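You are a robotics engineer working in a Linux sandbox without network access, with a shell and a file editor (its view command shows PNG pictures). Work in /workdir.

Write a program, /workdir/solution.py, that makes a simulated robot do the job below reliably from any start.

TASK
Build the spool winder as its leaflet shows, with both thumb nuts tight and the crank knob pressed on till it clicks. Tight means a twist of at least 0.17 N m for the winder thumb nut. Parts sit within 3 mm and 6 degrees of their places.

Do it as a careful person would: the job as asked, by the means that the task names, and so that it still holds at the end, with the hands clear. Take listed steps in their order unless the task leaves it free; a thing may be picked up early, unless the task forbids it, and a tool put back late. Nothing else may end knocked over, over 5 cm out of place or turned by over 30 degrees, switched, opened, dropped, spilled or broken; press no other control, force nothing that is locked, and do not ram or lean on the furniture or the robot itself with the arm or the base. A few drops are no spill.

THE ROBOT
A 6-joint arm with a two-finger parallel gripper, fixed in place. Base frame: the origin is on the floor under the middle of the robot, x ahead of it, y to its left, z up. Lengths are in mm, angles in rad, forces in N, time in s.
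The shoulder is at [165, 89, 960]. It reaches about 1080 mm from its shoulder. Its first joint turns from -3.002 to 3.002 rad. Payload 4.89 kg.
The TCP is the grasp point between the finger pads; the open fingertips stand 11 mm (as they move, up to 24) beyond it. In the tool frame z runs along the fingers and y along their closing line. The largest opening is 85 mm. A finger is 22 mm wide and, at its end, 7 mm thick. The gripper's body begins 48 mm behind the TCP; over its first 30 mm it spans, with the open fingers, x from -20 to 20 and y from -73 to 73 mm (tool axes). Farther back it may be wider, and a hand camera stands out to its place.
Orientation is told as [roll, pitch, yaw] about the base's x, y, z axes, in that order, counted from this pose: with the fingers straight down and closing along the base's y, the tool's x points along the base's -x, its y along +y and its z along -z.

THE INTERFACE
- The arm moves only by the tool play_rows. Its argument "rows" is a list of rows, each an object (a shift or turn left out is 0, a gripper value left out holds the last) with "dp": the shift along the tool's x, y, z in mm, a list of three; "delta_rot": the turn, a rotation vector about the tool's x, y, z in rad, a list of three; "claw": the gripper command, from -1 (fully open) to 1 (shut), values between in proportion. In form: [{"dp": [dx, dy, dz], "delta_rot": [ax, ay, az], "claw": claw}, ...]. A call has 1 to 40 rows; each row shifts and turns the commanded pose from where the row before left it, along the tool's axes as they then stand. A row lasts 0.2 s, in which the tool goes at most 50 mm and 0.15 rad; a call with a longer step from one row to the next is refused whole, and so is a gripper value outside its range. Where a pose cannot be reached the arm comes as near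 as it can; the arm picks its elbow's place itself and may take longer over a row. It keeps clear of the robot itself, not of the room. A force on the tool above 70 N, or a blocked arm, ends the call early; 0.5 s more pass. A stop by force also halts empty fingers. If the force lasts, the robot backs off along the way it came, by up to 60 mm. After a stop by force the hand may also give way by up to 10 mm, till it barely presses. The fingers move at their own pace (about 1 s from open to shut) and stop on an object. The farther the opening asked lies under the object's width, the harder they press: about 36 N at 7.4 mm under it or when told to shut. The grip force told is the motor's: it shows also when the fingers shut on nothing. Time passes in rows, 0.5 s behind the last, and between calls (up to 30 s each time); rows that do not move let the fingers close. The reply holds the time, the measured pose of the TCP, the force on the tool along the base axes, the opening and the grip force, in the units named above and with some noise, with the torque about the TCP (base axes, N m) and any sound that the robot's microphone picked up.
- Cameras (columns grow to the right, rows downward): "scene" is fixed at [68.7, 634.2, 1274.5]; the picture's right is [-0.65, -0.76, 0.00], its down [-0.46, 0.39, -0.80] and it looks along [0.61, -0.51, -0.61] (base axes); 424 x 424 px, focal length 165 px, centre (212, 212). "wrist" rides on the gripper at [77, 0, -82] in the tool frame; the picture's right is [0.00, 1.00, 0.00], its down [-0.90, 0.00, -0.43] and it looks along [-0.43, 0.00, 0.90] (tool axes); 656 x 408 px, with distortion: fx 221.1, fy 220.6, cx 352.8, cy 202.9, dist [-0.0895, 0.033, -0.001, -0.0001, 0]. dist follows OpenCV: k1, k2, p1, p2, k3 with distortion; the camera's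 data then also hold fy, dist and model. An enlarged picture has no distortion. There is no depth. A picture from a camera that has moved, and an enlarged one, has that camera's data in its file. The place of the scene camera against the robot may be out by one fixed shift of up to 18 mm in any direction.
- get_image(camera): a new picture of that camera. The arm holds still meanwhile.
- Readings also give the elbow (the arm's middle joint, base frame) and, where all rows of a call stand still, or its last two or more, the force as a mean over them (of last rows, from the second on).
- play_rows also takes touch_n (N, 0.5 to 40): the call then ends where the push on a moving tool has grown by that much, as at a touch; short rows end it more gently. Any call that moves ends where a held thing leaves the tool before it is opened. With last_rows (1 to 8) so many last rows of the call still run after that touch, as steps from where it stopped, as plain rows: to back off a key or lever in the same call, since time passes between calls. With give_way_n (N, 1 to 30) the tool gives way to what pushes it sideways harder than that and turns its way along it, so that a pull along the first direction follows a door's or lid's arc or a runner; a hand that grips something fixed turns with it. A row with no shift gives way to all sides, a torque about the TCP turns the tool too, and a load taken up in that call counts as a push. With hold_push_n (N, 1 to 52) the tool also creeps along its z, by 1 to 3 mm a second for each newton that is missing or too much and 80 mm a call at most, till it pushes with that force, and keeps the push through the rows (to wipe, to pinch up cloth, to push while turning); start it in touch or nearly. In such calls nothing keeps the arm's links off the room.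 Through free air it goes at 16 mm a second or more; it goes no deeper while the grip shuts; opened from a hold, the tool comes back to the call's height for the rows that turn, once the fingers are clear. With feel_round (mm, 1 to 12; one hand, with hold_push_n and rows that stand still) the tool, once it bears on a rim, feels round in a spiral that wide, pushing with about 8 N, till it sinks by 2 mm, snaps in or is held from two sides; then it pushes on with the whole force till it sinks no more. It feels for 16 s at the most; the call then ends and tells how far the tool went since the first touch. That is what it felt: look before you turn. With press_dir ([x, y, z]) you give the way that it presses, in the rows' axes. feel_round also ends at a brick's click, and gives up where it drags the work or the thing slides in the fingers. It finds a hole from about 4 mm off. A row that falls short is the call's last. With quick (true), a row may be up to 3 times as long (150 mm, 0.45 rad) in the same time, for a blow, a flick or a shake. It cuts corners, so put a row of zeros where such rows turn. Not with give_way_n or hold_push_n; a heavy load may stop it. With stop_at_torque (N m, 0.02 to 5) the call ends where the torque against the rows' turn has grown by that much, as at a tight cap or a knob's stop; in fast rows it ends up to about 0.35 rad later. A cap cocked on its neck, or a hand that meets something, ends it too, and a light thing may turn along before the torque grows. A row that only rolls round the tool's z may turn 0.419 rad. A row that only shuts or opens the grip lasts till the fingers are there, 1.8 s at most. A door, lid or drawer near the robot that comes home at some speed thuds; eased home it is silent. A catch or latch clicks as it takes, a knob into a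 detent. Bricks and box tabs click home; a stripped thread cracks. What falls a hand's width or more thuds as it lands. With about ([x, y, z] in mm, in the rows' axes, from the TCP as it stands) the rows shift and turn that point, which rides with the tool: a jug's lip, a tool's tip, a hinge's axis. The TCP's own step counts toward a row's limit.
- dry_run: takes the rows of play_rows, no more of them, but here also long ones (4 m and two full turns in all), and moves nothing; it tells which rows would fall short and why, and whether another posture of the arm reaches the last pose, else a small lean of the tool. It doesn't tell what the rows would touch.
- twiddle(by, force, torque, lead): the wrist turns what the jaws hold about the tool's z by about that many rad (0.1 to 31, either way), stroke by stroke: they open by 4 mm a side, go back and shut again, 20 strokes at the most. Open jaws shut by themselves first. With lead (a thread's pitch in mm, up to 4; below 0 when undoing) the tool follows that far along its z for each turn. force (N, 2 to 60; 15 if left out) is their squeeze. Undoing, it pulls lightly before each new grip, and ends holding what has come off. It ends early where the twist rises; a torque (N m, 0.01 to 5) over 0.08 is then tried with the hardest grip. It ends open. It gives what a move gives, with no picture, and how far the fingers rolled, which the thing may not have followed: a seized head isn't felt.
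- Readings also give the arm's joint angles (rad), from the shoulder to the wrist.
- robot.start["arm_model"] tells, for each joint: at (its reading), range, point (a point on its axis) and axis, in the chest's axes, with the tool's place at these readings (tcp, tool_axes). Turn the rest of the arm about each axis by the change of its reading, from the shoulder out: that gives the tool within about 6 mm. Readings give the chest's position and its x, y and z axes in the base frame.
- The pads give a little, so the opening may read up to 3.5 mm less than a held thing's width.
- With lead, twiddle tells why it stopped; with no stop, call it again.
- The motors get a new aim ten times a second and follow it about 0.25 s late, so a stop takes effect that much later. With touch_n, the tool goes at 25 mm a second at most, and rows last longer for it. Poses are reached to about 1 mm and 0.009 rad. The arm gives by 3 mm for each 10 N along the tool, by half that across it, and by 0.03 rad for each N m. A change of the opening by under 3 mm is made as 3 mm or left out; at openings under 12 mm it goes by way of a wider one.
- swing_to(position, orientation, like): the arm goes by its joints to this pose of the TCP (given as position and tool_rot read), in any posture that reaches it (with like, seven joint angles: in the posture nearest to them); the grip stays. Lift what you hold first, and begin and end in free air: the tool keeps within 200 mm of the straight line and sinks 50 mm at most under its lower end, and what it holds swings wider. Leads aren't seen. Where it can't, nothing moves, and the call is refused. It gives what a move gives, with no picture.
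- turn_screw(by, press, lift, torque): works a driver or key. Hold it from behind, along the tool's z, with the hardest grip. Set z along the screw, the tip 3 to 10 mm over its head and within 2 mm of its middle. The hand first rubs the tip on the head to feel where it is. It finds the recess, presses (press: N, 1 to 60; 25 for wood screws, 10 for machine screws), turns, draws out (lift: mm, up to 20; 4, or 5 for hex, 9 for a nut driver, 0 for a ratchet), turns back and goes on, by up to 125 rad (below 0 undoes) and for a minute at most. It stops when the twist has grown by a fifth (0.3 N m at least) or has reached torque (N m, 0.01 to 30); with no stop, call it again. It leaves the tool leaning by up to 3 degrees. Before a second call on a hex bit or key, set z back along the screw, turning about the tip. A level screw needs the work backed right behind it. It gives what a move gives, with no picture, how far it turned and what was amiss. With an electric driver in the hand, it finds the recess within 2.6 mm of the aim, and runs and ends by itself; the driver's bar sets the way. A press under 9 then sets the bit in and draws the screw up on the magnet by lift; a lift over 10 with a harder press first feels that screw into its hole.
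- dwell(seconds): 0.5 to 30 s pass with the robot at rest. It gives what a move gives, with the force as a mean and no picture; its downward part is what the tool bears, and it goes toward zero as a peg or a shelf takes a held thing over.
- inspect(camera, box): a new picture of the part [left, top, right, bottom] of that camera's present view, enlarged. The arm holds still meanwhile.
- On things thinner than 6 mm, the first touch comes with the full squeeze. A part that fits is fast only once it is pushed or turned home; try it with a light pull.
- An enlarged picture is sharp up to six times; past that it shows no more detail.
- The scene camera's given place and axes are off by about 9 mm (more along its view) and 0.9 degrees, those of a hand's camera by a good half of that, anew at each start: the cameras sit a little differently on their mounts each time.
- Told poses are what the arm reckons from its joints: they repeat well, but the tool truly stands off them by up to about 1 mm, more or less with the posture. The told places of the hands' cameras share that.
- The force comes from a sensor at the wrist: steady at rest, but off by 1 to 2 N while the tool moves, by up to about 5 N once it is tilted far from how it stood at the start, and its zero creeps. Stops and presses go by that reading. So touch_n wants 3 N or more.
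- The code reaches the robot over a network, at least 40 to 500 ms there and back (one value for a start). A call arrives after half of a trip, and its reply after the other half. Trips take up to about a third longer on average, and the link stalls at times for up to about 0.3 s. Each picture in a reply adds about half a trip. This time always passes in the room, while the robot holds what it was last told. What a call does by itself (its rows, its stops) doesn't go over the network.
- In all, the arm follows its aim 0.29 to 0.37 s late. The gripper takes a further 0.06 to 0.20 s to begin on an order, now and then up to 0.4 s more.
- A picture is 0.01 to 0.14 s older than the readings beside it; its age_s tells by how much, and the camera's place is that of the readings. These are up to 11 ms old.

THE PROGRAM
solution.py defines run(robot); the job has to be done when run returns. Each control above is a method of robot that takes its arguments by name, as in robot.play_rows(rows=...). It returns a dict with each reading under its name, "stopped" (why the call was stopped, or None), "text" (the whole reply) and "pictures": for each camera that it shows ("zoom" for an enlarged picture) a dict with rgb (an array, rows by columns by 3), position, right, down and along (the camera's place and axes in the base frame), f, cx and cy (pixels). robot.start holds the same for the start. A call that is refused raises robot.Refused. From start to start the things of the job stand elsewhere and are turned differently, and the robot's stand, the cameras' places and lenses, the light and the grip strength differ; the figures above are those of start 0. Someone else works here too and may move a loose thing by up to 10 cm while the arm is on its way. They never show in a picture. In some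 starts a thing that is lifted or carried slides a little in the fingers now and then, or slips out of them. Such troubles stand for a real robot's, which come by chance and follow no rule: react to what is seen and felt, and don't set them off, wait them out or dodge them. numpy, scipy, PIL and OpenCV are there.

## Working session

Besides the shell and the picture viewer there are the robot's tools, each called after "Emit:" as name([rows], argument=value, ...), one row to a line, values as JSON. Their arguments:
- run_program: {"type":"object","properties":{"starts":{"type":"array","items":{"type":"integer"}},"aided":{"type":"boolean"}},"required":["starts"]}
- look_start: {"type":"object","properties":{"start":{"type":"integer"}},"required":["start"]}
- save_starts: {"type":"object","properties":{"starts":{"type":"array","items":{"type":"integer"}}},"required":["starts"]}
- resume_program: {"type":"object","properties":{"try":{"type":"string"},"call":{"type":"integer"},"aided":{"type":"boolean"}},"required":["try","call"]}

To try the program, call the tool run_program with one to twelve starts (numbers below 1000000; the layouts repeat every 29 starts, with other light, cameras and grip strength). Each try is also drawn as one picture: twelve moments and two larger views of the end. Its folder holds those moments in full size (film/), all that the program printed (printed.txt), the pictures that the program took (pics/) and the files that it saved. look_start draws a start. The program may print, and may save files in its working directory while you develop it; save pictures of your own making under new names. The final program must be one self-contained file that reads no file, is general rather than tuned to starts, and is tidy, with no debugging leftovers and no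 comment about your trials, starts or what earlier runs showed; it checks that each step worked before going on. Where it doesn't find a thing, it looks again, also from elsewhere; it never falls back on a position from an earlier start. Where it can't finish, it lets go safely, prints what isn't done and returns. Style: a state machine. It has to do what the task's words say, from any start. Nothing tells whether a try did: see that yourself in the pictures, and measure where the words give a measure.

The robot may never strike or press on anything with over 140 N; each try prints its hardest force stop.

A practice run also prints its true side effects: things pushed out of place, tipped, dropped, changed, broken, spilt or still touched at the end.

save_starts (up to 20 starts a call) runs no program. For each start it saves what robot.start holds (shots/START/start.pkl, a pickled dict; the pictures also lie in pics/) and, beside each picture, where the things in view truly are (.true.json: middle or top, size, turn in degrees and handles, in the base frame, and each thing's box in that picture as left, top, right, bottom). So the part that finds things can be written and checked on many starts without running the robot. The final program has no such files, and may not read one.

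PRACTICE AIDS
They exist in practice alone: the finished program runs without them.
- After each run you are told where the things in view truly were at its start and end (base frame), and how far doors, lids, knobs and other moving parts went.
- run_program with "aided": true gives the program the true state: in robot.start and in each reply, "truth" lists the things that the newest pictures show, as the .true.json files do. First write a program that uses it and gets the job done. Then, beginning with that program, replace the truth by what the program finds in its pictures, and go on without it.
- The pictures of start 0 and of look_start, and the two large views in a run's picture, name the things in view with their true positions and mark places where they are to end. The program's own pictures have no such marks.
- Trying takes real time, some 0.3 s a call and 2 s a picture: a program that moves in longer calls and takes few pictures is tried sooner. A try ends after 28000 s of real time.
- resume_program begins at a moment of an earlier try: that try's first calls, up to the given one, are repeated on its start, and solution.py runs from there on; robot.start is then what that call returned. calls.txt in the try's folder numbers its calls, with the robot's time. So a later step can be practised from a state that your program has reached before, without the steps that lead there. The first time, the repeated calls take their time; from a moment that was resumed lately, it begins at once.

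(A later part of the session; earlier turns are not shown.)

```bash
cd /workdir && ls -la . dev runs && wc -l dev/*.py
```

```text
.:
total 84
drwxr-xr-x  9 agent agent  4096 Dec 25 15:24 .
drwxr-xr-x 22 root  root   4096 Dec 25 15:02 ..
drwxr-xr-x  2 agent agent  4096 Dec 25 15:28 __pycache__
drwxr-xr-x  2 agent agent  4096 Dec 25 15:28 dev
drwxr-xr-x  2 agent agent  4096 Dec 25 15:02 pics
drwxr-xr-x 14 agent agent  4096 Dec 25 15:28 runs
drwxr-xr-x 22 agent agent  4096 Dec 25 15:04 shots
-rw-r--r--  1 agent agent 42577 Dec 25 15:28 solution.py
drwxr-xr-x  3 agent agent  4096 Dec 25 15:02 start0
drwxr-xr-x  2 agent agent  4096 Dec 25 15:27 tmp

dev:
total 104
drwxr-xr-x 2 agent agent  4096 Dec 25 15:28 .
drwxr-xr-x 9 agent agent  4096 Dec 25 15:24 ..
-rw-r--r-- 1 agent agent  2289 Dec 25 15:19 ba0.py
-rw-r--r-- 1 agent agent   740 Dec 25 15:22 col.py
-rw-r--r-- 1 agent agent  3986 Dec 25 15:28 devlib.py
-rw-r--r-- 1 agent agent  1375 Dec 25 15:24 e1.py
-rw-r--r-- 1 agent agent  1903 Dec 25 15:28 e2.py
-rw-r--r-- 1 agent agent  1308 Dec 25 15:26 g1.py
-rw-r--r-- 1 agent agent  3404 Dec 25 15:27 g2.py
-rw-r--r-- 1 agent agent  3167 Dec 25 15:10 lib0.py
-rwxr-xr-x 1 agent agent   154 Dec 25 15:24 mk.sh
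-rw-r--r-- 1 agent agent  1122 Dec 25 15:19 mont.py
-rw-r--r-- 1 agent agent   782 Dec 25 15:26 ov.py
-rw-r--r-- 1 agent agent 12533 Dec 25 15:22 p1_core.py
-rw-r--r-- 1 agent agent 17128 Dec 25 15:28 p2_vision.py
-rw-r--r-- 1 agent agent  5134 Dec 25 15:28 p3_kit.py
-rw-r--r-- 1 agent agent  1893 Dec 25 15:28 p4_parts.py
-rw-r--r-- 1 agent agent   919 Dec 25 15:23 t_kit.py

runs:
total 56
drwxr-xr-x 14 agent agent 4096 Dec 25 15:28 .
drwxr-xr-x  9 agent agent 4096 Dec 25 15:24 ..
drwxr-xr-x  3 agent agent 4096 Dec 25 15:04 002_start1
drwxr-xr-x  4 agent agent 4096 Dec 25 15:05 003_start0
drwxr-xr-x  4 agent agent 4096 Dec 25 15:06 004_start0
drwxr-xr-x  4 agent agent 4096 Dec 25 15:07 005_start0
drwxr-xr-x  4 agent agent 4096 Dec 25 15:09 006_start0
drwxr-xr-x  4 agent agent 4096 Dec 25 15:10 007_start0
drwxr-xr-x  4 agent agent 4096 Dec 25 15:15 008_start9
drwxr-xr-x  4 agent agent 4096 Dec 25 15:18 009_start3
drwxr-xr-x  4 agent agent 4096 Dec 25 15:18 009_start4
drwxr-xr-x  4 agent agent 4096 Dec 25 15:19 009_start5
drwxr-xr-x  4 agent agent 4096 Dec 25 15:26 010_start0
drwxr-xr-x  4 agent agent 4096 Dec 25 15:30 011_start0
   44 dev/ba0.py
   16 dev/col.py
   66 dev/devlib.py
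   17 dev/e1.py
   26 dev/e2.py
   14 dev/g1.py
   38 dev/g2.py
   60 dev/lib0.py
   20 dev/mont.py
   14 dev/ov.py
  326 dev/p1_core.py
  341 dev/p2_vision.py
  107 dev/p3_kit.py
   24 dev/p4_parts.py
   15 dev/t_kit.py
 1128 total
```

```bash
cd /workdir && cat dev/p1_core.py
```

```text
"""Builds the spool winder as its leaflet shows.

Lengths are in mm and angles in rad. A pose is a position and a rotation matrix in the base
frame. The kit frame has its origin on the base plate's top, midway between the two studs,
with x along the row of axles, y away from the robot and z up.
"""
from dataclasses import dataclass, field

import cv2
import numpy as np
from scipy import ndimage
from scipy.optimize import least_squares
from scipy.spatial.transform import Rotation

# ----------------------------------------------------------------------------- geometry

UP = np.array([0.0, 0.0, 1.0])
TOOL_DOWN = np.diag([-1.0, 1.0, -1.0])


def vec(*values):
    return np.array(values, float)


def norm(v):
    return float(np.linalg.norm(v))


def unit(v):
    return v / max(norm(v), 1e-12)


def wrap(angle, period=2 * np.pi):
    return (angle + period / 2) % period - period / 2


def turn(rotvec):
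    return cv2.Rodrigues(np.array(rotvec, float))[0]


def rotvec_of(matrix):
    return Rotation.from_matrix(matrix).as_rotvec()


def heading(angle):
    return vec(np.cos(angle), np.sin(angle), 0.0)


def bearing(v):
    return float(np.arctan2(v[1], v[0]))


def angle_between(a, b):
    return float(np.arctan2(norm(np.cross(a, b)), np.dot(a, b)))


def swing_between(a, b):
    """The shortest rotation vector that takes direction a to direction b."""
    normal = np.cross(a, b)
    if norm(normal) < 1e-9:
        normal = np.cross(a, vec(0.6, 0.8, 0.0))
    return unit(normal) * angle_between(a, b)


def frame_along(axis):
    """A rotation whose z is the given direction."""
    return turn(swing_between(UP, axis))


def tool_rotation(yaw, lean=0.0):
    """Fingers down, the camera looking towards yaw; lean swings the tips that way."""
    return turn(UP * yaw) @ turn([0.0, -lean, 0.0]) @ TOOL_DOWN


@dataclass
class Pose:
    p: np.ndarray
    R: np.ndarray

    def __matmul__(self, other):
        return Pose(self.p + self.R @ other.p, self.R @ other.R)

    def inverse(self):
        return Pose(-self.R.T @ self.p, self.R.T)

    def apply(self, points):
        return np.asarray(points, float) @ self.R.T + self.p

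    def shifted(self, by):
        return Pose(self.p + by, self.R)

    def turned(self, rotvec, about):
        R = turn(rotvec)
        return Pose(about + R @ (self.p - about), R @ self.R)

    @property
    def axis(self):
        return self.R[:, 2]


class Setback(Exception):
    """A step did not work; the message says what was seen or felt."""


# ----------------------------------------------------------------------------- the arm

MAX_OPENING = 85.0
CAMERA_IN_TOOL = Pose(vec(77.0, 0.0, -82.0),
                      np.array([[0.0, -0.9028, -0.43], [1.0, 0.0, 0.0], [0.0, -0.43, 0.9028]]))
CAMERA_LEAN = 0.4445


def fingertip(opening):
    """How far the fingertips stand beyond the TCP at this opening."""
    return float(np.sqrt(57.5 ** 2 - (opening / 2 - 5.7) ** 2) - 33.0)


class Kinematics:
    """Reach and wrist limits of the arm, from the model that the robot gives."""

    def __init__(self, start):
        model = start["arm_model"]
        point, side = np.array(model["point"]), np.array(model["axis"][1])

        def in_plane(v):
            return norm(v - side * (v @ side))

        self.origin = np.array(start["chest position"]) + point[0]
        self.upper = in_plane(point[3] - point[1])
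        self.fore = in_plane(point[4] - point[3])
        self.fore_offset = (point[4] - point[0]) @ side
        self.offset = (point[5] - point[0]) @ side
        self.link = abs((point[6] - point[5]) @ np.array(model["axis"][5]))
        self.hand = abs((np.array(model["tcp"]) - point[5]) @ np.array(model["axis"][6]))
        self.roll_limit = model["range"][6][1]

    def azimuth(self, point):
        return bearing(point - self.origin)

    def solve(self, pose):
        """The spare reach, the wrist's roll and balls that enclose the wrist and forearm."""
        wrist = pose.p - self.hand * pose.axis - self.origin
        radius = max(norm(wrist[:2]), self.offset + 1.0)
        out = heading(bearing(wrist) - np.arcsin(self.offset / radius))
        side = np.cross(UP, out)
        link = unit(np.cross(pose.axis, side))
        front = -pose.R[:, 0]
        roll = np.arctan2(np.cross(link, front) @ pose.axis, front @ link)
        knuckle = wrist - self.link * link
        end = knuckle - side * (self.offset - self.fore_offset)
        span = np.hypot(end @ out, end[2])
        spare = min(self.upper + self.fore - 12.0 - span, span - 170.0)
        if abs(pose.axis @ side) > 0.85 or end @ out < 120.0:
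            spare = min(spare, -1.0)
        cosine = (self.upper ** 2 + span ** 2 - self.fore ** 2) / (2 * self.upper * span)
        rise = np.arctan2(end[2], end @ out) + np.arccos(np.clip(cosine, -1.0, 1.0))
        elbow = self.upper * (out * np.cos(rise) + UP * np.sin(rise)) + side * self.fore_offset
        balls = [wrist, wrist + 55 * link, knuckle, knuckle - 55 * link, (knuckle + end) / 2,
                 end - side * 30] + [end + (elbow - end) * k for k in (0.0, 0.2, 0.4, 0.6)]
        return spare, float(roll), np.array(balls) + self.origin

    def allows(self, pose, roll_margin=0.15):
        spare, roll, _ = self.solve(pose)
        return spare > 0 and abs(roll) < self.roll_limit - roll_margin


class Arm:
    """Moves the tool in the base frame and keeps track of the commanded pose."""

    def __init__(self, robot):
        self.robot = robot
        self.kin = Kinematics(robot.start)
        self.reply = robot.start
        self.aim = self.pose

    @property
    def pose(self):
        angles = Rotation.from_euler("xyz", self.reply["tool_rot"])
        return Pose(np.array(self.reply["position"], float), angles.as_matrix() @ TOOL_DOWN)

    @property
    def opening(self):
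        return float(self.reply["opening"])

    @property
    def force(self):
        return np.array(self.reply.get("mean force", self.reply["force"]), float)

    def heard(self, word):
        return word in self.reply["text"]

    def line(self, start, goal, step, turn_step=0.12):
        """Poses along a straight line, without the start."""
        rotvec = rotvec_of(goal.R @ start.R.T)
        count = int(max(1, np.ceil(norm(goal.p - start.p) / step), np.ceil(norm(rotvec) / turn_step)))
        return [Pose(start.p + (goal.p - start.p) * k / count, turn(rotvec * k / count) @ start.R)
                for k in range(1, count + 1)]

    def arc(self, start, goal, step=40.0):
        """Poses round the first joint, turning the wrist the way that its limits allow."""
        def coordinates(pose):
            swing = swing_between(-UP, pose.axis)
            azimuth = self.kin.azimuth(pose.p)
            roll = self.kin.solve(pose)[1]
            yaw = bearing(-(turn(-swing) @ pose.R)[:, 0])
            yaw = azimuth - roll + wrap(yaw - azimuth + roll)
            swing = turn(-UP * azimuth) @ swing
            return vec(azimuth, norm((pose.p - self.kin.origin)[:2]), pose.p[2], yaw, *swing[:2])

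        def pose_at(c):
            swing = turn(UP * c[0]) @ vec(c[4], c[5], 0.0)
            place = self.kin.origin * vec(1, 1, 0) + heading(c[0]) * c[1] + UP * c[2]
            return Pose(place, turn(swing) @ tool_rotation(c[3]))

        first, last = coordinates(start), coordinates(goal)
        count = 1
        while True:
            poses = [pose_at(first + (last - first) * k / count) for k in range(count + 1)]
            longest = max(max(norm(b.p - a.p) / step, norm(rotvec_of(b.R @ a.R.T)) / 0.13)
                          for a, b in zip(poses, poses[1:]))
            if longest <= 1.0:
                return poses[1:-1] + [goal]
            count = max(count + 1, int(count * longest))

    def follow(self, poses, opening=None, rest=0, **options):
        """Plays the poses as rows. Returns why the arm stopped early, or None."""
        poses = list(poses)
        poses += [poses[-1] if poses else self.aim] * rest
        for first in range(0, len(poses), 40):
            chunk = [self.aim] + poses[first:first + 40]
            rows = [{"dp": (a.R.T @ (b.p - a.p)).tolist(), "delta_rot": rotvec_of(a.R.T @ b.R).tolist()}
                    for a, b in zip(chunk, chunk[1:])]
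            if opening is not None:
                rows[0]["claw"] = float(np.clip(1 - 2 * opening / MAX_OPENING, -1, 1))
            self.reply = self.robot.play_rows(rows=rows, **options)
            self.aim = chunk[-1]
            if self.reply["stopped"]:
                self.aim = self.pose
                return self.reply["stopped"]
        return None

    def move(self, goal, step=40.0, **options):
        return self.follow(self.line(self.aim, goal, step), **options)

    def set_opening(self, opening):
        self.follow([self.aim], opening=opening)


# ----------------------------------------------------------------------------- pictures

class Picture:
    """An undistorted picture with its camera's pose (x right, y down, z along the view)."""

    def __init__(self, data, mount_error, gains, opening):
        self.rgb = np.asarray(data["rgb"], np.float32) * np.asarray(gains, np.float32)
        self.smooth = cv2.GaussianBlur(self.rgb, (0, 0), 0.9)
        self.f, self.centre = float(data["f"]), vec(data["cx"], data["cy"])
        axes = np.column_stack([data["right"], data["down"], data["along"]])
        self.told = Pose(np.array(data["position"], float), Rotation.from_matrix(axes).as_matrix())
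        self.camera = self.told @ mount_error
        self.size = np.array(self.rgb.shape[1::-1])
        self.tool = self.told @ CAMERA_IN_TOOL.inverse()
        self.blockers = [(finger_shape(opening), self.tool)]

    def project(self, points):
        q = (np.asarray(points, float) - self.camera.p) @ self.camera.R
        return self.centre + self.f * q[..., :2] / np.maximum(q[..., 2:], 1.0) - 0.5

    def rays(self, pixels):
        xy = (np.asarray(pixels, float) + 0.5 - self.centre) / self.f
        return np.concatenate([xy, np.ones_like(xy[..., :1])], -1) @ self.camera.R.T

    def on_level(self, pixels, z):
        rays = self.rays(pixels)
        return self.camera.p + rays * (z - self.camera.p[2]) / np.minimum(rays[..., 2:], -1e-6)

    def scale_at(self, point):
        """Pixels per mm at this point."""
        return self.f / max((point - self.camera.p) @ self.camera.axis, 1.0)

    def contains(self, pixels, margin=2):
        return np.all((pixels > margin) & (pixels < self.size - 1 - margin), axis=-1)


class Eye:
    """The wrist camera."""

    def __init__(self, robot, arm):
        self.robot, self.arm = robot, arm
        self.lens = robot.start["pictures"]["wrist"]
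        self.size = np.array(self.lens["rgb"].shape[1::-1])
        self.mount_error = Pose(np.zeros(3), np.eye(3))
        self.gains = np.ones(3)

    def raw_pixels(self, points, tool):
        camera = tool @ CAMERA_IN_TOOL @ self.mount_error
        q = (np.asarray(points, float) - camera.p) @ camera.R
        xy = np.clip(q[:, :2] / np.maximum(q[:, 2:], 1.0), -1.8, 1.8)
        r2 = (xy ** 2).sum(1, keepdims=True)
        k1, k2 = self.lens["dist"][:2]
        return vec(self.lens["cx"], self.lens["cy"]) + self.lens["f"] * xy * (1 + k1 * r2 + k2 * r2 ** 2)

    def take(self, box):
        reply = self.robot.inspect(camera="wrist", box=[float(b) for b in box])
        return Picture(reply["pictures"]["zoom"], self.mount_error, self.gains, self.arm.opening)

    def frame(self, points):
        """An enlarged picture that holds these points."""
        pixels = np.clip(self.raw_pixels(points, self.arm.pose), 0, self.size)
        middle = (pixels.min(0) + pixels.max(0)) / 2
        half = np.maximum((pixels.max(0) - pixels.min(0)) / 2, self.size / 12)
        middle = np.clip(middle, half, self.size - half)
        return self.take(np.r_[middle - half, middle + half])

    def close_up(self, point, radius):
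        """An enlarged picture of the ball of this radius."""
        across = frame_along(unit(point - self.arm.pose.apply(CAMERA_IN_TOOL.p)))
        ring = [across @ heading(a) for a in np.arange(12) * np.pi / 6]
        return self.frame(point + radius * np.array(ring))

    @staticmethod
    def viewpoint(point, yaw, slant, distance, lean):
        """The tool pose whose camera sees the point from this slant off the vertical."""
        R = tool_rotation(yaw, lean)
        sight = heading(yaw) * np.sin(slant) - UP * np.cos(slant)
        return Pose(point - sight * distance - R @ CAMERA_IN_TOOL.p, R)
```

```bash
cd /workdir && cat dev/p2_vision.py
```

```text
# ----------------------------------------------------------------------------- shape models

OUTLINE, CREASE, HOLE = 0, 1, 2


class Shape:
    """Convex solids with their edges, in the thing's own frame (z up, foot at the origin)."""

    def __init__(self, colour=None, spacing=1.6):
        self.colour, self.spacing = colour, spacing
        self.solids, self.cones, self.corners = [], [], []
        self.samples = np.zeros((0, 10))

    def add_edges(self, points, tangents, outward, kind):
        block = np.column_stack([points, tangents, outward, np.full(len(points), kind)])
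        self.samples = np.vstack([self.samples, block])

    def ring(self, centre, radius, rise, kind):
        count = int(np.clip(2 * np.pi * radius / self.spacing, 20, 64))
        radial = np.array([heading(a) for a in np.arange(count) * 2 * np.pi / count])
        self.add_edges(centre + radius * radial, np.cross(UP, radial), radial + UP * rise, kind)

    def line(self, a, b, outward, kind=CREASE):
        count = int(np.clip(norm(b - a) / self.spacing, 2, 40))
        along = (np.arange(count)[:, None] + 0.5) / count
        self.add_edges(a + (b - a) * along, np.tile(unit(b - a), (count, 1)), np.tile(outward, (count, 1)), kind)

    def solid(self, bottom, top):
        """The convex solid between two level polygons, listed anticlockwise."""
        normals = np.cross(np.roll(bottom, -1, 0) - bottom, top - bottom)
        normals /= np.linalg.norm(normals, axis=1, keepdims=True)
        offsets = np.r_[(normals * bottom).sum(1) - 0.2, top[0, 2] - 0.1, -bottom[0, 2] - 0.1]
        self.solids.append((np.vstack([normals, UP, -UP]), offsets))
        self.corners.append(np.vstack([bottom, top]))
        return normals

    def turned(self, profile, at=(0.0, 0.0), rims=None):
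        """A body of revolution; the profile lists (radius, height) from the bottom up."""
        middle = vec(*at, 0.0)
        radial = np.array([heading(a) for a in np.arange(20) * np.pi / 10])
        for (r0, z0), (r1, z1) in zip(profile, profile[1:]):
            if z1 > z0:
                self.solid(middle + r0 * radial + UP * z0, middle + r1 * radial + UP * z1)
                self.cones.append((middle, r0, z0, r1, z1))
        for k in range(len(profile)) if rims is None else rims:
            radius, z = profile[k]
            below = k > 0 and profile[k - 1][1] < z
            above = k + 1 < len(profile) and profile[k + 1][1] > z
            self.ring(middle + UP * z, radius, float(below) - float(above), CREASE)
        return self

    def block(self, x, y, z, taper=0.0, edges=True):
        """A box between the given limits whose top is narrower by taper on each side."""
        signs = np.array([[-1, -1], [1, -1], [1, 1], [-1, 1]])
        middle, half = vec(sum(x), sum(y)) / 2, vec(x[1] - x[0], y[1] - y[0]) / 2
        bottom = np.column_stack([middle + signs * half, np.full(4, z[0])])
        top = np.column_stack([middle + signs * (half - taper), np.full(4, z[1])])
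        normals = self.solid(bottom, top)
        for k in range(4 if edges else 0):
            self.line(top[k], top[(k + 1) % 4], normals[k] + UP)
            self.line(bottom[k], bottom[(k + 1) % 4], normals[k] - UP)
            self.line(bottom[k], top[k], normals[k] + normals[k - 1])
        return self

    def bore(self, radius, *heights, at=(0.0, 0.0)):
        for z in heights:
            self.ring(vec(*at, z), radius, 0.0, HOLE)
        return self

    @property
    def vertices(self):
        return np.vstack(self.corners)

    def crossings(self, eye, points):
        """Whether the sight lines to the points meet the shape before them, and at all."""
        rays = points - eye
        length = np.linalg.norm(rays, axis=1)
        before, anywhere = np.zeros(len(points), bool), np.zeros(len(points), bool)
        for normals, offsets in self.solids:
            slope = rays @ normals.T
            slope[np.abs(slope) < 1e-9] = 1e-9
            at = (offsets - normals @ eye) / slope
            enter = np.where(slope < 0, at, 0.0).max(1)
            meets = enter < np.where(slope > 0, at, np.inf).min(1)
            anywhere |= meets
            before |= meets & ((1 - enter) * length > 0.05)
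        return before, anywhere

    def edges_from(self, eye):
        """The visible edge samples: points, tangents, outward directions and kinds."""
        blocks = [self.samples]
        for middle, r0, z0, r1, z1 in self.cones:
            offset = eye - middle
            slope = (r1 - r0) / (z1 - z0)
            cosine = (r0 + slope * (offset[2] - z0)) / max(norm(offset[:2]), 1e-6)
            count = min(int((z1 - z0) / self.spacing), 24)
            if abs(cosine) < 0.98 and count:
                along = (np.arange(count)[:, None] + 0.5) / count
                for side in (-1, 1):
                    radial = heading(bearing(offset) + side * np.arccos(cosine))
                    a, b = middle + r0 * radial + UP * z0, middle + r1 * radial + UP * z1
                    rest = np.tile(np.r_[unit(b - a), radial, CREASE], (count, 1))
                    blocks.append(np.column_stack([a + (b - a) * along, rest]))
        rows = np.vstack(blocks)
        hidden, backed = self.crossings(eye, rows[:, :3])
        rows[(rows[:, 9] == CREASE) & ~backed, 9] = OUTLINE
        rows = rows[~hidden]
        return rows[:, :3], rows[:, 3:6], rows[:, 6:9], rows[:, 9]


def finger_shape(opening, margin=0.8):
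    """The two fingers, with the links behind them, in the tool frame."""
    shape, tip = Shape(), fingertip(opening)
    for inner, outer, half_width, z in ((0.0, 8.0, 11.0, (tip - 38.0, tip)), (6.0, 16.0, 9.0, (tip - 38.0, tip - 4.0)),
                                        (0.5, 34.0, 19.0, (-70.0, tip - 37.0))):
        for side in (-1, 1):
            y = sorted((side * (opening / 2 + inner - margin), side * (opening / 2 + outer + margin)))
            shape.block((-half_width - margin, half_width + margin), y, (z[0], z[1] + margin), edges=False)
    return shape


# ----------------------------------------------------------------------------- colours

HUES = {"orange": (19, 9, 0.66), "yellow": (48, 10, 0.68), "green": (138, 22, 0.38), "teal": (176, 16, 0.38),
        "blue": (216, 18, 0.45), "purple": (260, 20, 0.35), "pink": (336, 9, 0.42), "red": (353, 9, 0.55)}


def ramp(value, low, high):
    return np.clip((value - low) / (high - low), 0.0, 1.0)


def likeness(rgb, colour):
    """How much white-balanced pixels look like the colour, from 0 to 1."""
    if not rgb.size:
        return np.zeros(rgb.shape[:-1])
    hsv = cv2.cvtColor(np.ascontiguousarray(rgb, np.float32).reshape(-1, 1, 3), cv2.COLOR_RGB2HSV)
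    hue, saturation, value = hsv.reshape(-1, 3).T
    if colour in HUES:
        middle, width, least = HUES[colour]
        result = (ramp(np.abs(wrap(hue - middle, 360.0)), width * 1.3, width * 0.7)
                  * ramp(saturation, least - 0.08, least + 0.08) * ramp(value, 15.0, 35.0))
    elif colour == "black":
        result = ramp(value, 85.0, 50.0) * ramp(saturation * value, 26.0, 14.0)
    elif colour == "white":
        result = ramp(value, 70.0, 110.0) * ramp(saturation, 0.36, 0.22)
    else:
        result = np.zeros_like(hue)
    return result.reshape(rgb.shape[:-1])


# ----------------------------------------------------------------------------- fitting shapes to edges

def sample(image, pixels):
    flat = np.asarray(pixels, np.float32).reshape(-1, pixels.shape[-2], 2)
    values = cv2.remap(image, flat[..., 0], flat[..., 1], cv2.INTER_LINEAR, borderMode=cv2.BORDER_REPLICATE)
    return values.reshape(pixels.shape[:-1] + image.shape[2:])


def edge_strength(profiles, kinds, colour, step):
    """Evidence for an edge of each kind along colour profiles that run from inside to outside."""
    slope = ndimage.gaussian_filter1d(profiles, 0.8, axis=1, order=1, mode="nearest") / step
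    size = np.sqrt((slope ** 2).mean(-1))
    gate = np.full(size.shape, 0.6)
    gate[kinds == HOLE] = slope[kinds == HOLE].mean(-1) > 0
    outline = kinds == OUTLINE
    if colour in HUES or colour == "black":
        like = np.pad(likeness(profiles[outline], colour), ((0, 0), (3, 3)), mode="edge")
        inside, outside = like[:, :-6], like[:, 6:]
        gate[outline] = 0.15 + 0.35 * inside + 0.5 * np.clip(inside - outside, 0, 1)
    else:
        gate[outline] = 1.0
    return size, gate * size / (size + 1.5)


class Edges:
    """The edge samples of a shape that one picture can show."""

    def __init__(self, shape, pose, picture, blockers=(), limit=None):
        self.picture, self.colour = picture, shape.colour
        points, tangents, outward, kinds = shape.edges_from(pose.inverse().apply(picture.camera.p))
        world = pose.apply(points)
        pixels = picture.project(world)
        keep = picture.contains(pixels)
        for other, where in list(blockers) + picture.blockers:
            back = where.inverse()
            keep &= ~other.crossings(back.apply(picture.camera.p), back.apply(world))[0]
        self.share = keep.mean() if len(keep) else 0.0
        along = picture.project(world + 0.1 * tangents @ pose.R.T) - pixels
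        length = np.linalg.norm(along, axis=1)
        keep &= length > 0.025 * picture.scale_at(pose.p)
        normals = along[:, ::-1] * vec(1, -1) / np.maximum(length, 1e-9)[:, None]
        out = picture.project(world + 0.1 * outward @ pose.R.T) - pixels
        normals *= np.where((normals * out).sum(1) < 0, -1.0, 1.0)[:, None]
        chosen = np.flatnonzero(keep)
        if limit and len(chosen) > limit:
            chosen = chosen[np.linspace(0, len(chosen) - 1, limit).astype(int)]
        self.points, self.pixels = points[chosen], pixels[chosen]
        self.normals, self.kinds = normals[chosen], kinds[chosen]
        self.scale = picture.scale_at(pose.p)

    def match(self, reach):
        """Finds the best edge within reach (mm) across each sample; sets offsets and weights."""
        self.offsets = self.weights = np.zeros(len(self.points))
        if not len(self.points):
            return self
        reach = max(reach * self.scale, 1.5)
        step = max(1.0, reach / 20)
        steps = step * np.arange(-int(reach / step) - 5, int(reach / step) + 6)
        line = self.pixels[:, None] + self.normals[:, None] * steps[:, None]
        aside = self.normals[:, None, ::-1] * vec(1.5, -1.5)
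        profiles = sum(sample(self.picture.smooth, line + k * aside) for k in (-1, 0, 1)) / 3
        size, strength = edge_strength(profiles, self.kinds, self.colour, step)
        peak = (size[:, 1:-1] >= size[:, :-2]) & (size[:, 1:-1] > size[:, 2:]) & (np.abs(steps[1:-1]) <= reach + 0.5)
        best = (strength[:, 1:-1] * peak * np.exp(-(steps[1:-1] / reach) ** 2)).argmax(1)
        row = np.arange(len(best))
        left, middle, right = size[row, best], size[row, best + 1], size[row, best + 2]
        fine = np.clip(0.5 * (left - right) / np.minimum(left - 2 * middle + right, -1e-9), -0.5, 0.5)
        self.offsets = steps[best + 1] + step * fine
        self.weights = strength[row, best + 1] * peak[row, best]
        return self

    def misses(self, pose):
        """How far (mm) the samples at this pose lie from the matched edges."""
        pixels = self.picture.project(pose.apply(self.points))
        return (((pixels - self.pixels) * self.normals).sum(1) - self.offsets) / self.scale


def solve_robustly(misses, weights, spreads, softness, start):
    """Gauss-Newton steps on parameters with a zero-mean prior; outliers lose their weight."""
    x = start.copy()
    free = np.flatnonzero(spreads > 0)
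    error = misses(x)
    nudges = np.minimum(spreads[free] * 1e-2, 1e-3)
    slopes = np.column_stack([(misses(x + np.eye(len(x))[k] * h) - error) / h for k, h in zip(free, nudges)])
    change = np.zeros(len(free))
    for _ in range(5):
        w = weights / (1 + ((error + slopes @ change) / softness) ** 2) / (4 * softness ** 2)
        prior = 1 / spreads[free] ** 2
        change = -np.linalg.solve(slopes.T @ (slopes * w[:, None]) + np.diag(prior),
                                  slopes.T @ (w * error) + prior * x[free])
    x[free] += change
    return x


@dataclass
class Fit:
    pose: Pose
    quality: float
    share: float


def judge(shape, pose, pictures, blockers=()):
    """The share of the shape's edges that the pictures confirm at this pose."""
    views = [Edges(shape, pose, picture, blockers).match(0.5) for picture in pictures]
    found = sum((v.weights / (1 + (v.offsets / max(0.3 * v.scale, 1.0)) ** 2)).sum() for v in views)
    possible = sum(np.where(v.kinds == CREASE, 0.6, 1.0).sum() for v in views)
    return Fit(pose, found / (possible + 5.0), float(np.mean([v.share for v in views])))


def refine(shape, pose, pictures, spreads, axes=np.eye(3), pivot=None, reaches=(2.0, 1.2, 0.7, 0.5), blockers=()):
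    """Fits the pose to the pictures' edges. spreads are the prior's shifts and turns along axes."""
    pivot = pose.p if pivot is None else pose.apply(pivot)

    def moved(x):
        return pose.turned(axes @ x[3:], pivot).shifted(axes @ x[:3])

    x = np.zeros(6)
    for reach in reaches:
        views = [Edges(shape, moved(x), picture, blockers).match(reach) for picture in pictures]
        weights = np.concatenate([v.weights for v in views])
        if weights.sum() < 3:
            break
        x = solve_robustly(lambda y: np.concatenate([v.misses(moved(y)) for v in views]),
                           weights, np.array(spreads, float), 0.3 * reach, x)
    return judge(shape, moved(x), pictures, blockers)


class EdgeMaps:
    """Coarse maps of edge evidence by kind and direction, for searching a picture quickly."""

    DIRECTIONS = 16

    def __init__(self, picture, colour, point, resolution):
        self.picture = picture
        self.zoom = min(1.0, resolution / picture.scale_at(point))
        small = cv2.resize(picture.smooth, None, fx=self.zoom, fy=self.zoom, interpolation=cv2.INTER_AREA)
        dx, dy = (cv2.Sobel(small, cv2.CV_32F, *order, scale=1 / 8) for order in ((1, 0), (0, 1)))
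        whole = np.sqrt((dx ** 2 + dy ** 2).mean(-1))
        like = likeness(small, colour).astype(np.float32)
        self.maps = np.zeros((3, self.DIRECTIONS) + whole.shape, np.float32)
        for k in range(self.DIRECTIONS):
            c, s = heading(2 * np.pi * k / self.DIRECTIONS)[:2]
            slope = c * dx + s * dy
            size = np.sqrt((slope ** 2).mean(-1))
            strength = size / (size + 3.0) * (size / (whole + 1e-6)) ** 4
            inside, outside = (ndimage.shift(like, (side * s, side * c), order=1, mode="nearest") for side in (1.5, -1.5))
            gate = 0.15 + 0.35 * inside + 0.5 * np.clip(inside - outside, 0, 1)
            if colour not in HUES and colour != "black":
                gate = 1.0
            for kind, evidence in ((OUTLINE, gate * strength), (CREASE, 0.6 * strength),
                                   (HOLE, strength * (slope.mean(-1) > 0))):
                self.maps[kind, k] = cv2.GaussianBlur(cv2.dilate(evidence.astype(np.float32), np.ones((3, 3))), (0, 0), 1.0)

    def scores(self, edges, pose, shifts):
        """Summed evidence for the edges with the pose shifted by each of the shifts."""
        centre = pose.apply(edges.points.mean(0))
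        moves = np.rint((self.picture.project(centre + shifts) - self.picture.project(centre)) * self.zoom).astype(int)
        low, size = moves.min(0), np.ptp(moves, axis=0) + 1
        total = np.zeros(size[::-1], np.float32)
        corners = np.rint((edges.pixels + 0.5) * self.zoom - 0.5).astype(int) + low
        bins = np.rint(np.arctan2(edges.normals[:, 1], edges.normals[:, 0]) * self.DIRECTIONS / (2 * np.pi))
        for (x, y), kind, k in zip(corners, edges.kinds.astype(int), bins.astype(int) % self.DIRECTIONS):
            patch = self.maps[kind, k, max(y, 0):max(y + size[1], 0), max(x, 0):max(x + size[0], 0)]
            total[max(-y, 0):max(-y, 0) + patch.shape[0], max(-x, 0):max(-x, 0) + patch.shape[1]] += patch
        return total[moves[:, 1] - low[1], moves[:, 0] - low[0]]


def search(shape, poses, shifts, pictures, blockers=(), keep=4, resolution=2.0):
    """The poses, each at its best shift, that agree most with the pictures."""
    maps = [EdgeMaps(picture, shape.colour, poses[0].p, resolution) for picture in pictures]
    ranked = []
    for pose in poses:
        total, possible = np.zeros(len(shifts)), 5.0
        for edge_map in maps:
            edges = Edges(shape, pose, edge_map.picture, blockers, limit=120)
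            if len(edges.points):
                total += edge_map.scores(edges, pose, shifts)
                possible += np.where(edges.kinds == CREASE, 0.6, 1.0).sum()
        best = total.argmax()
        ranked.append((total[best] / possible, pose.shifted(shifts[best])))
    return [pose for _, pose in sorted(ranked, key=lambda item: -item[0])[:keep]]


def grid(*axes):
    return np.stack(np.meshgrid(*axes, indexing="ij"), -1).reshape(-1, len(axes)).astype(float)


def span(reach, step=1.0):
    return step * np.arange(-int(reach / step), int(reach / step) + 1)
```

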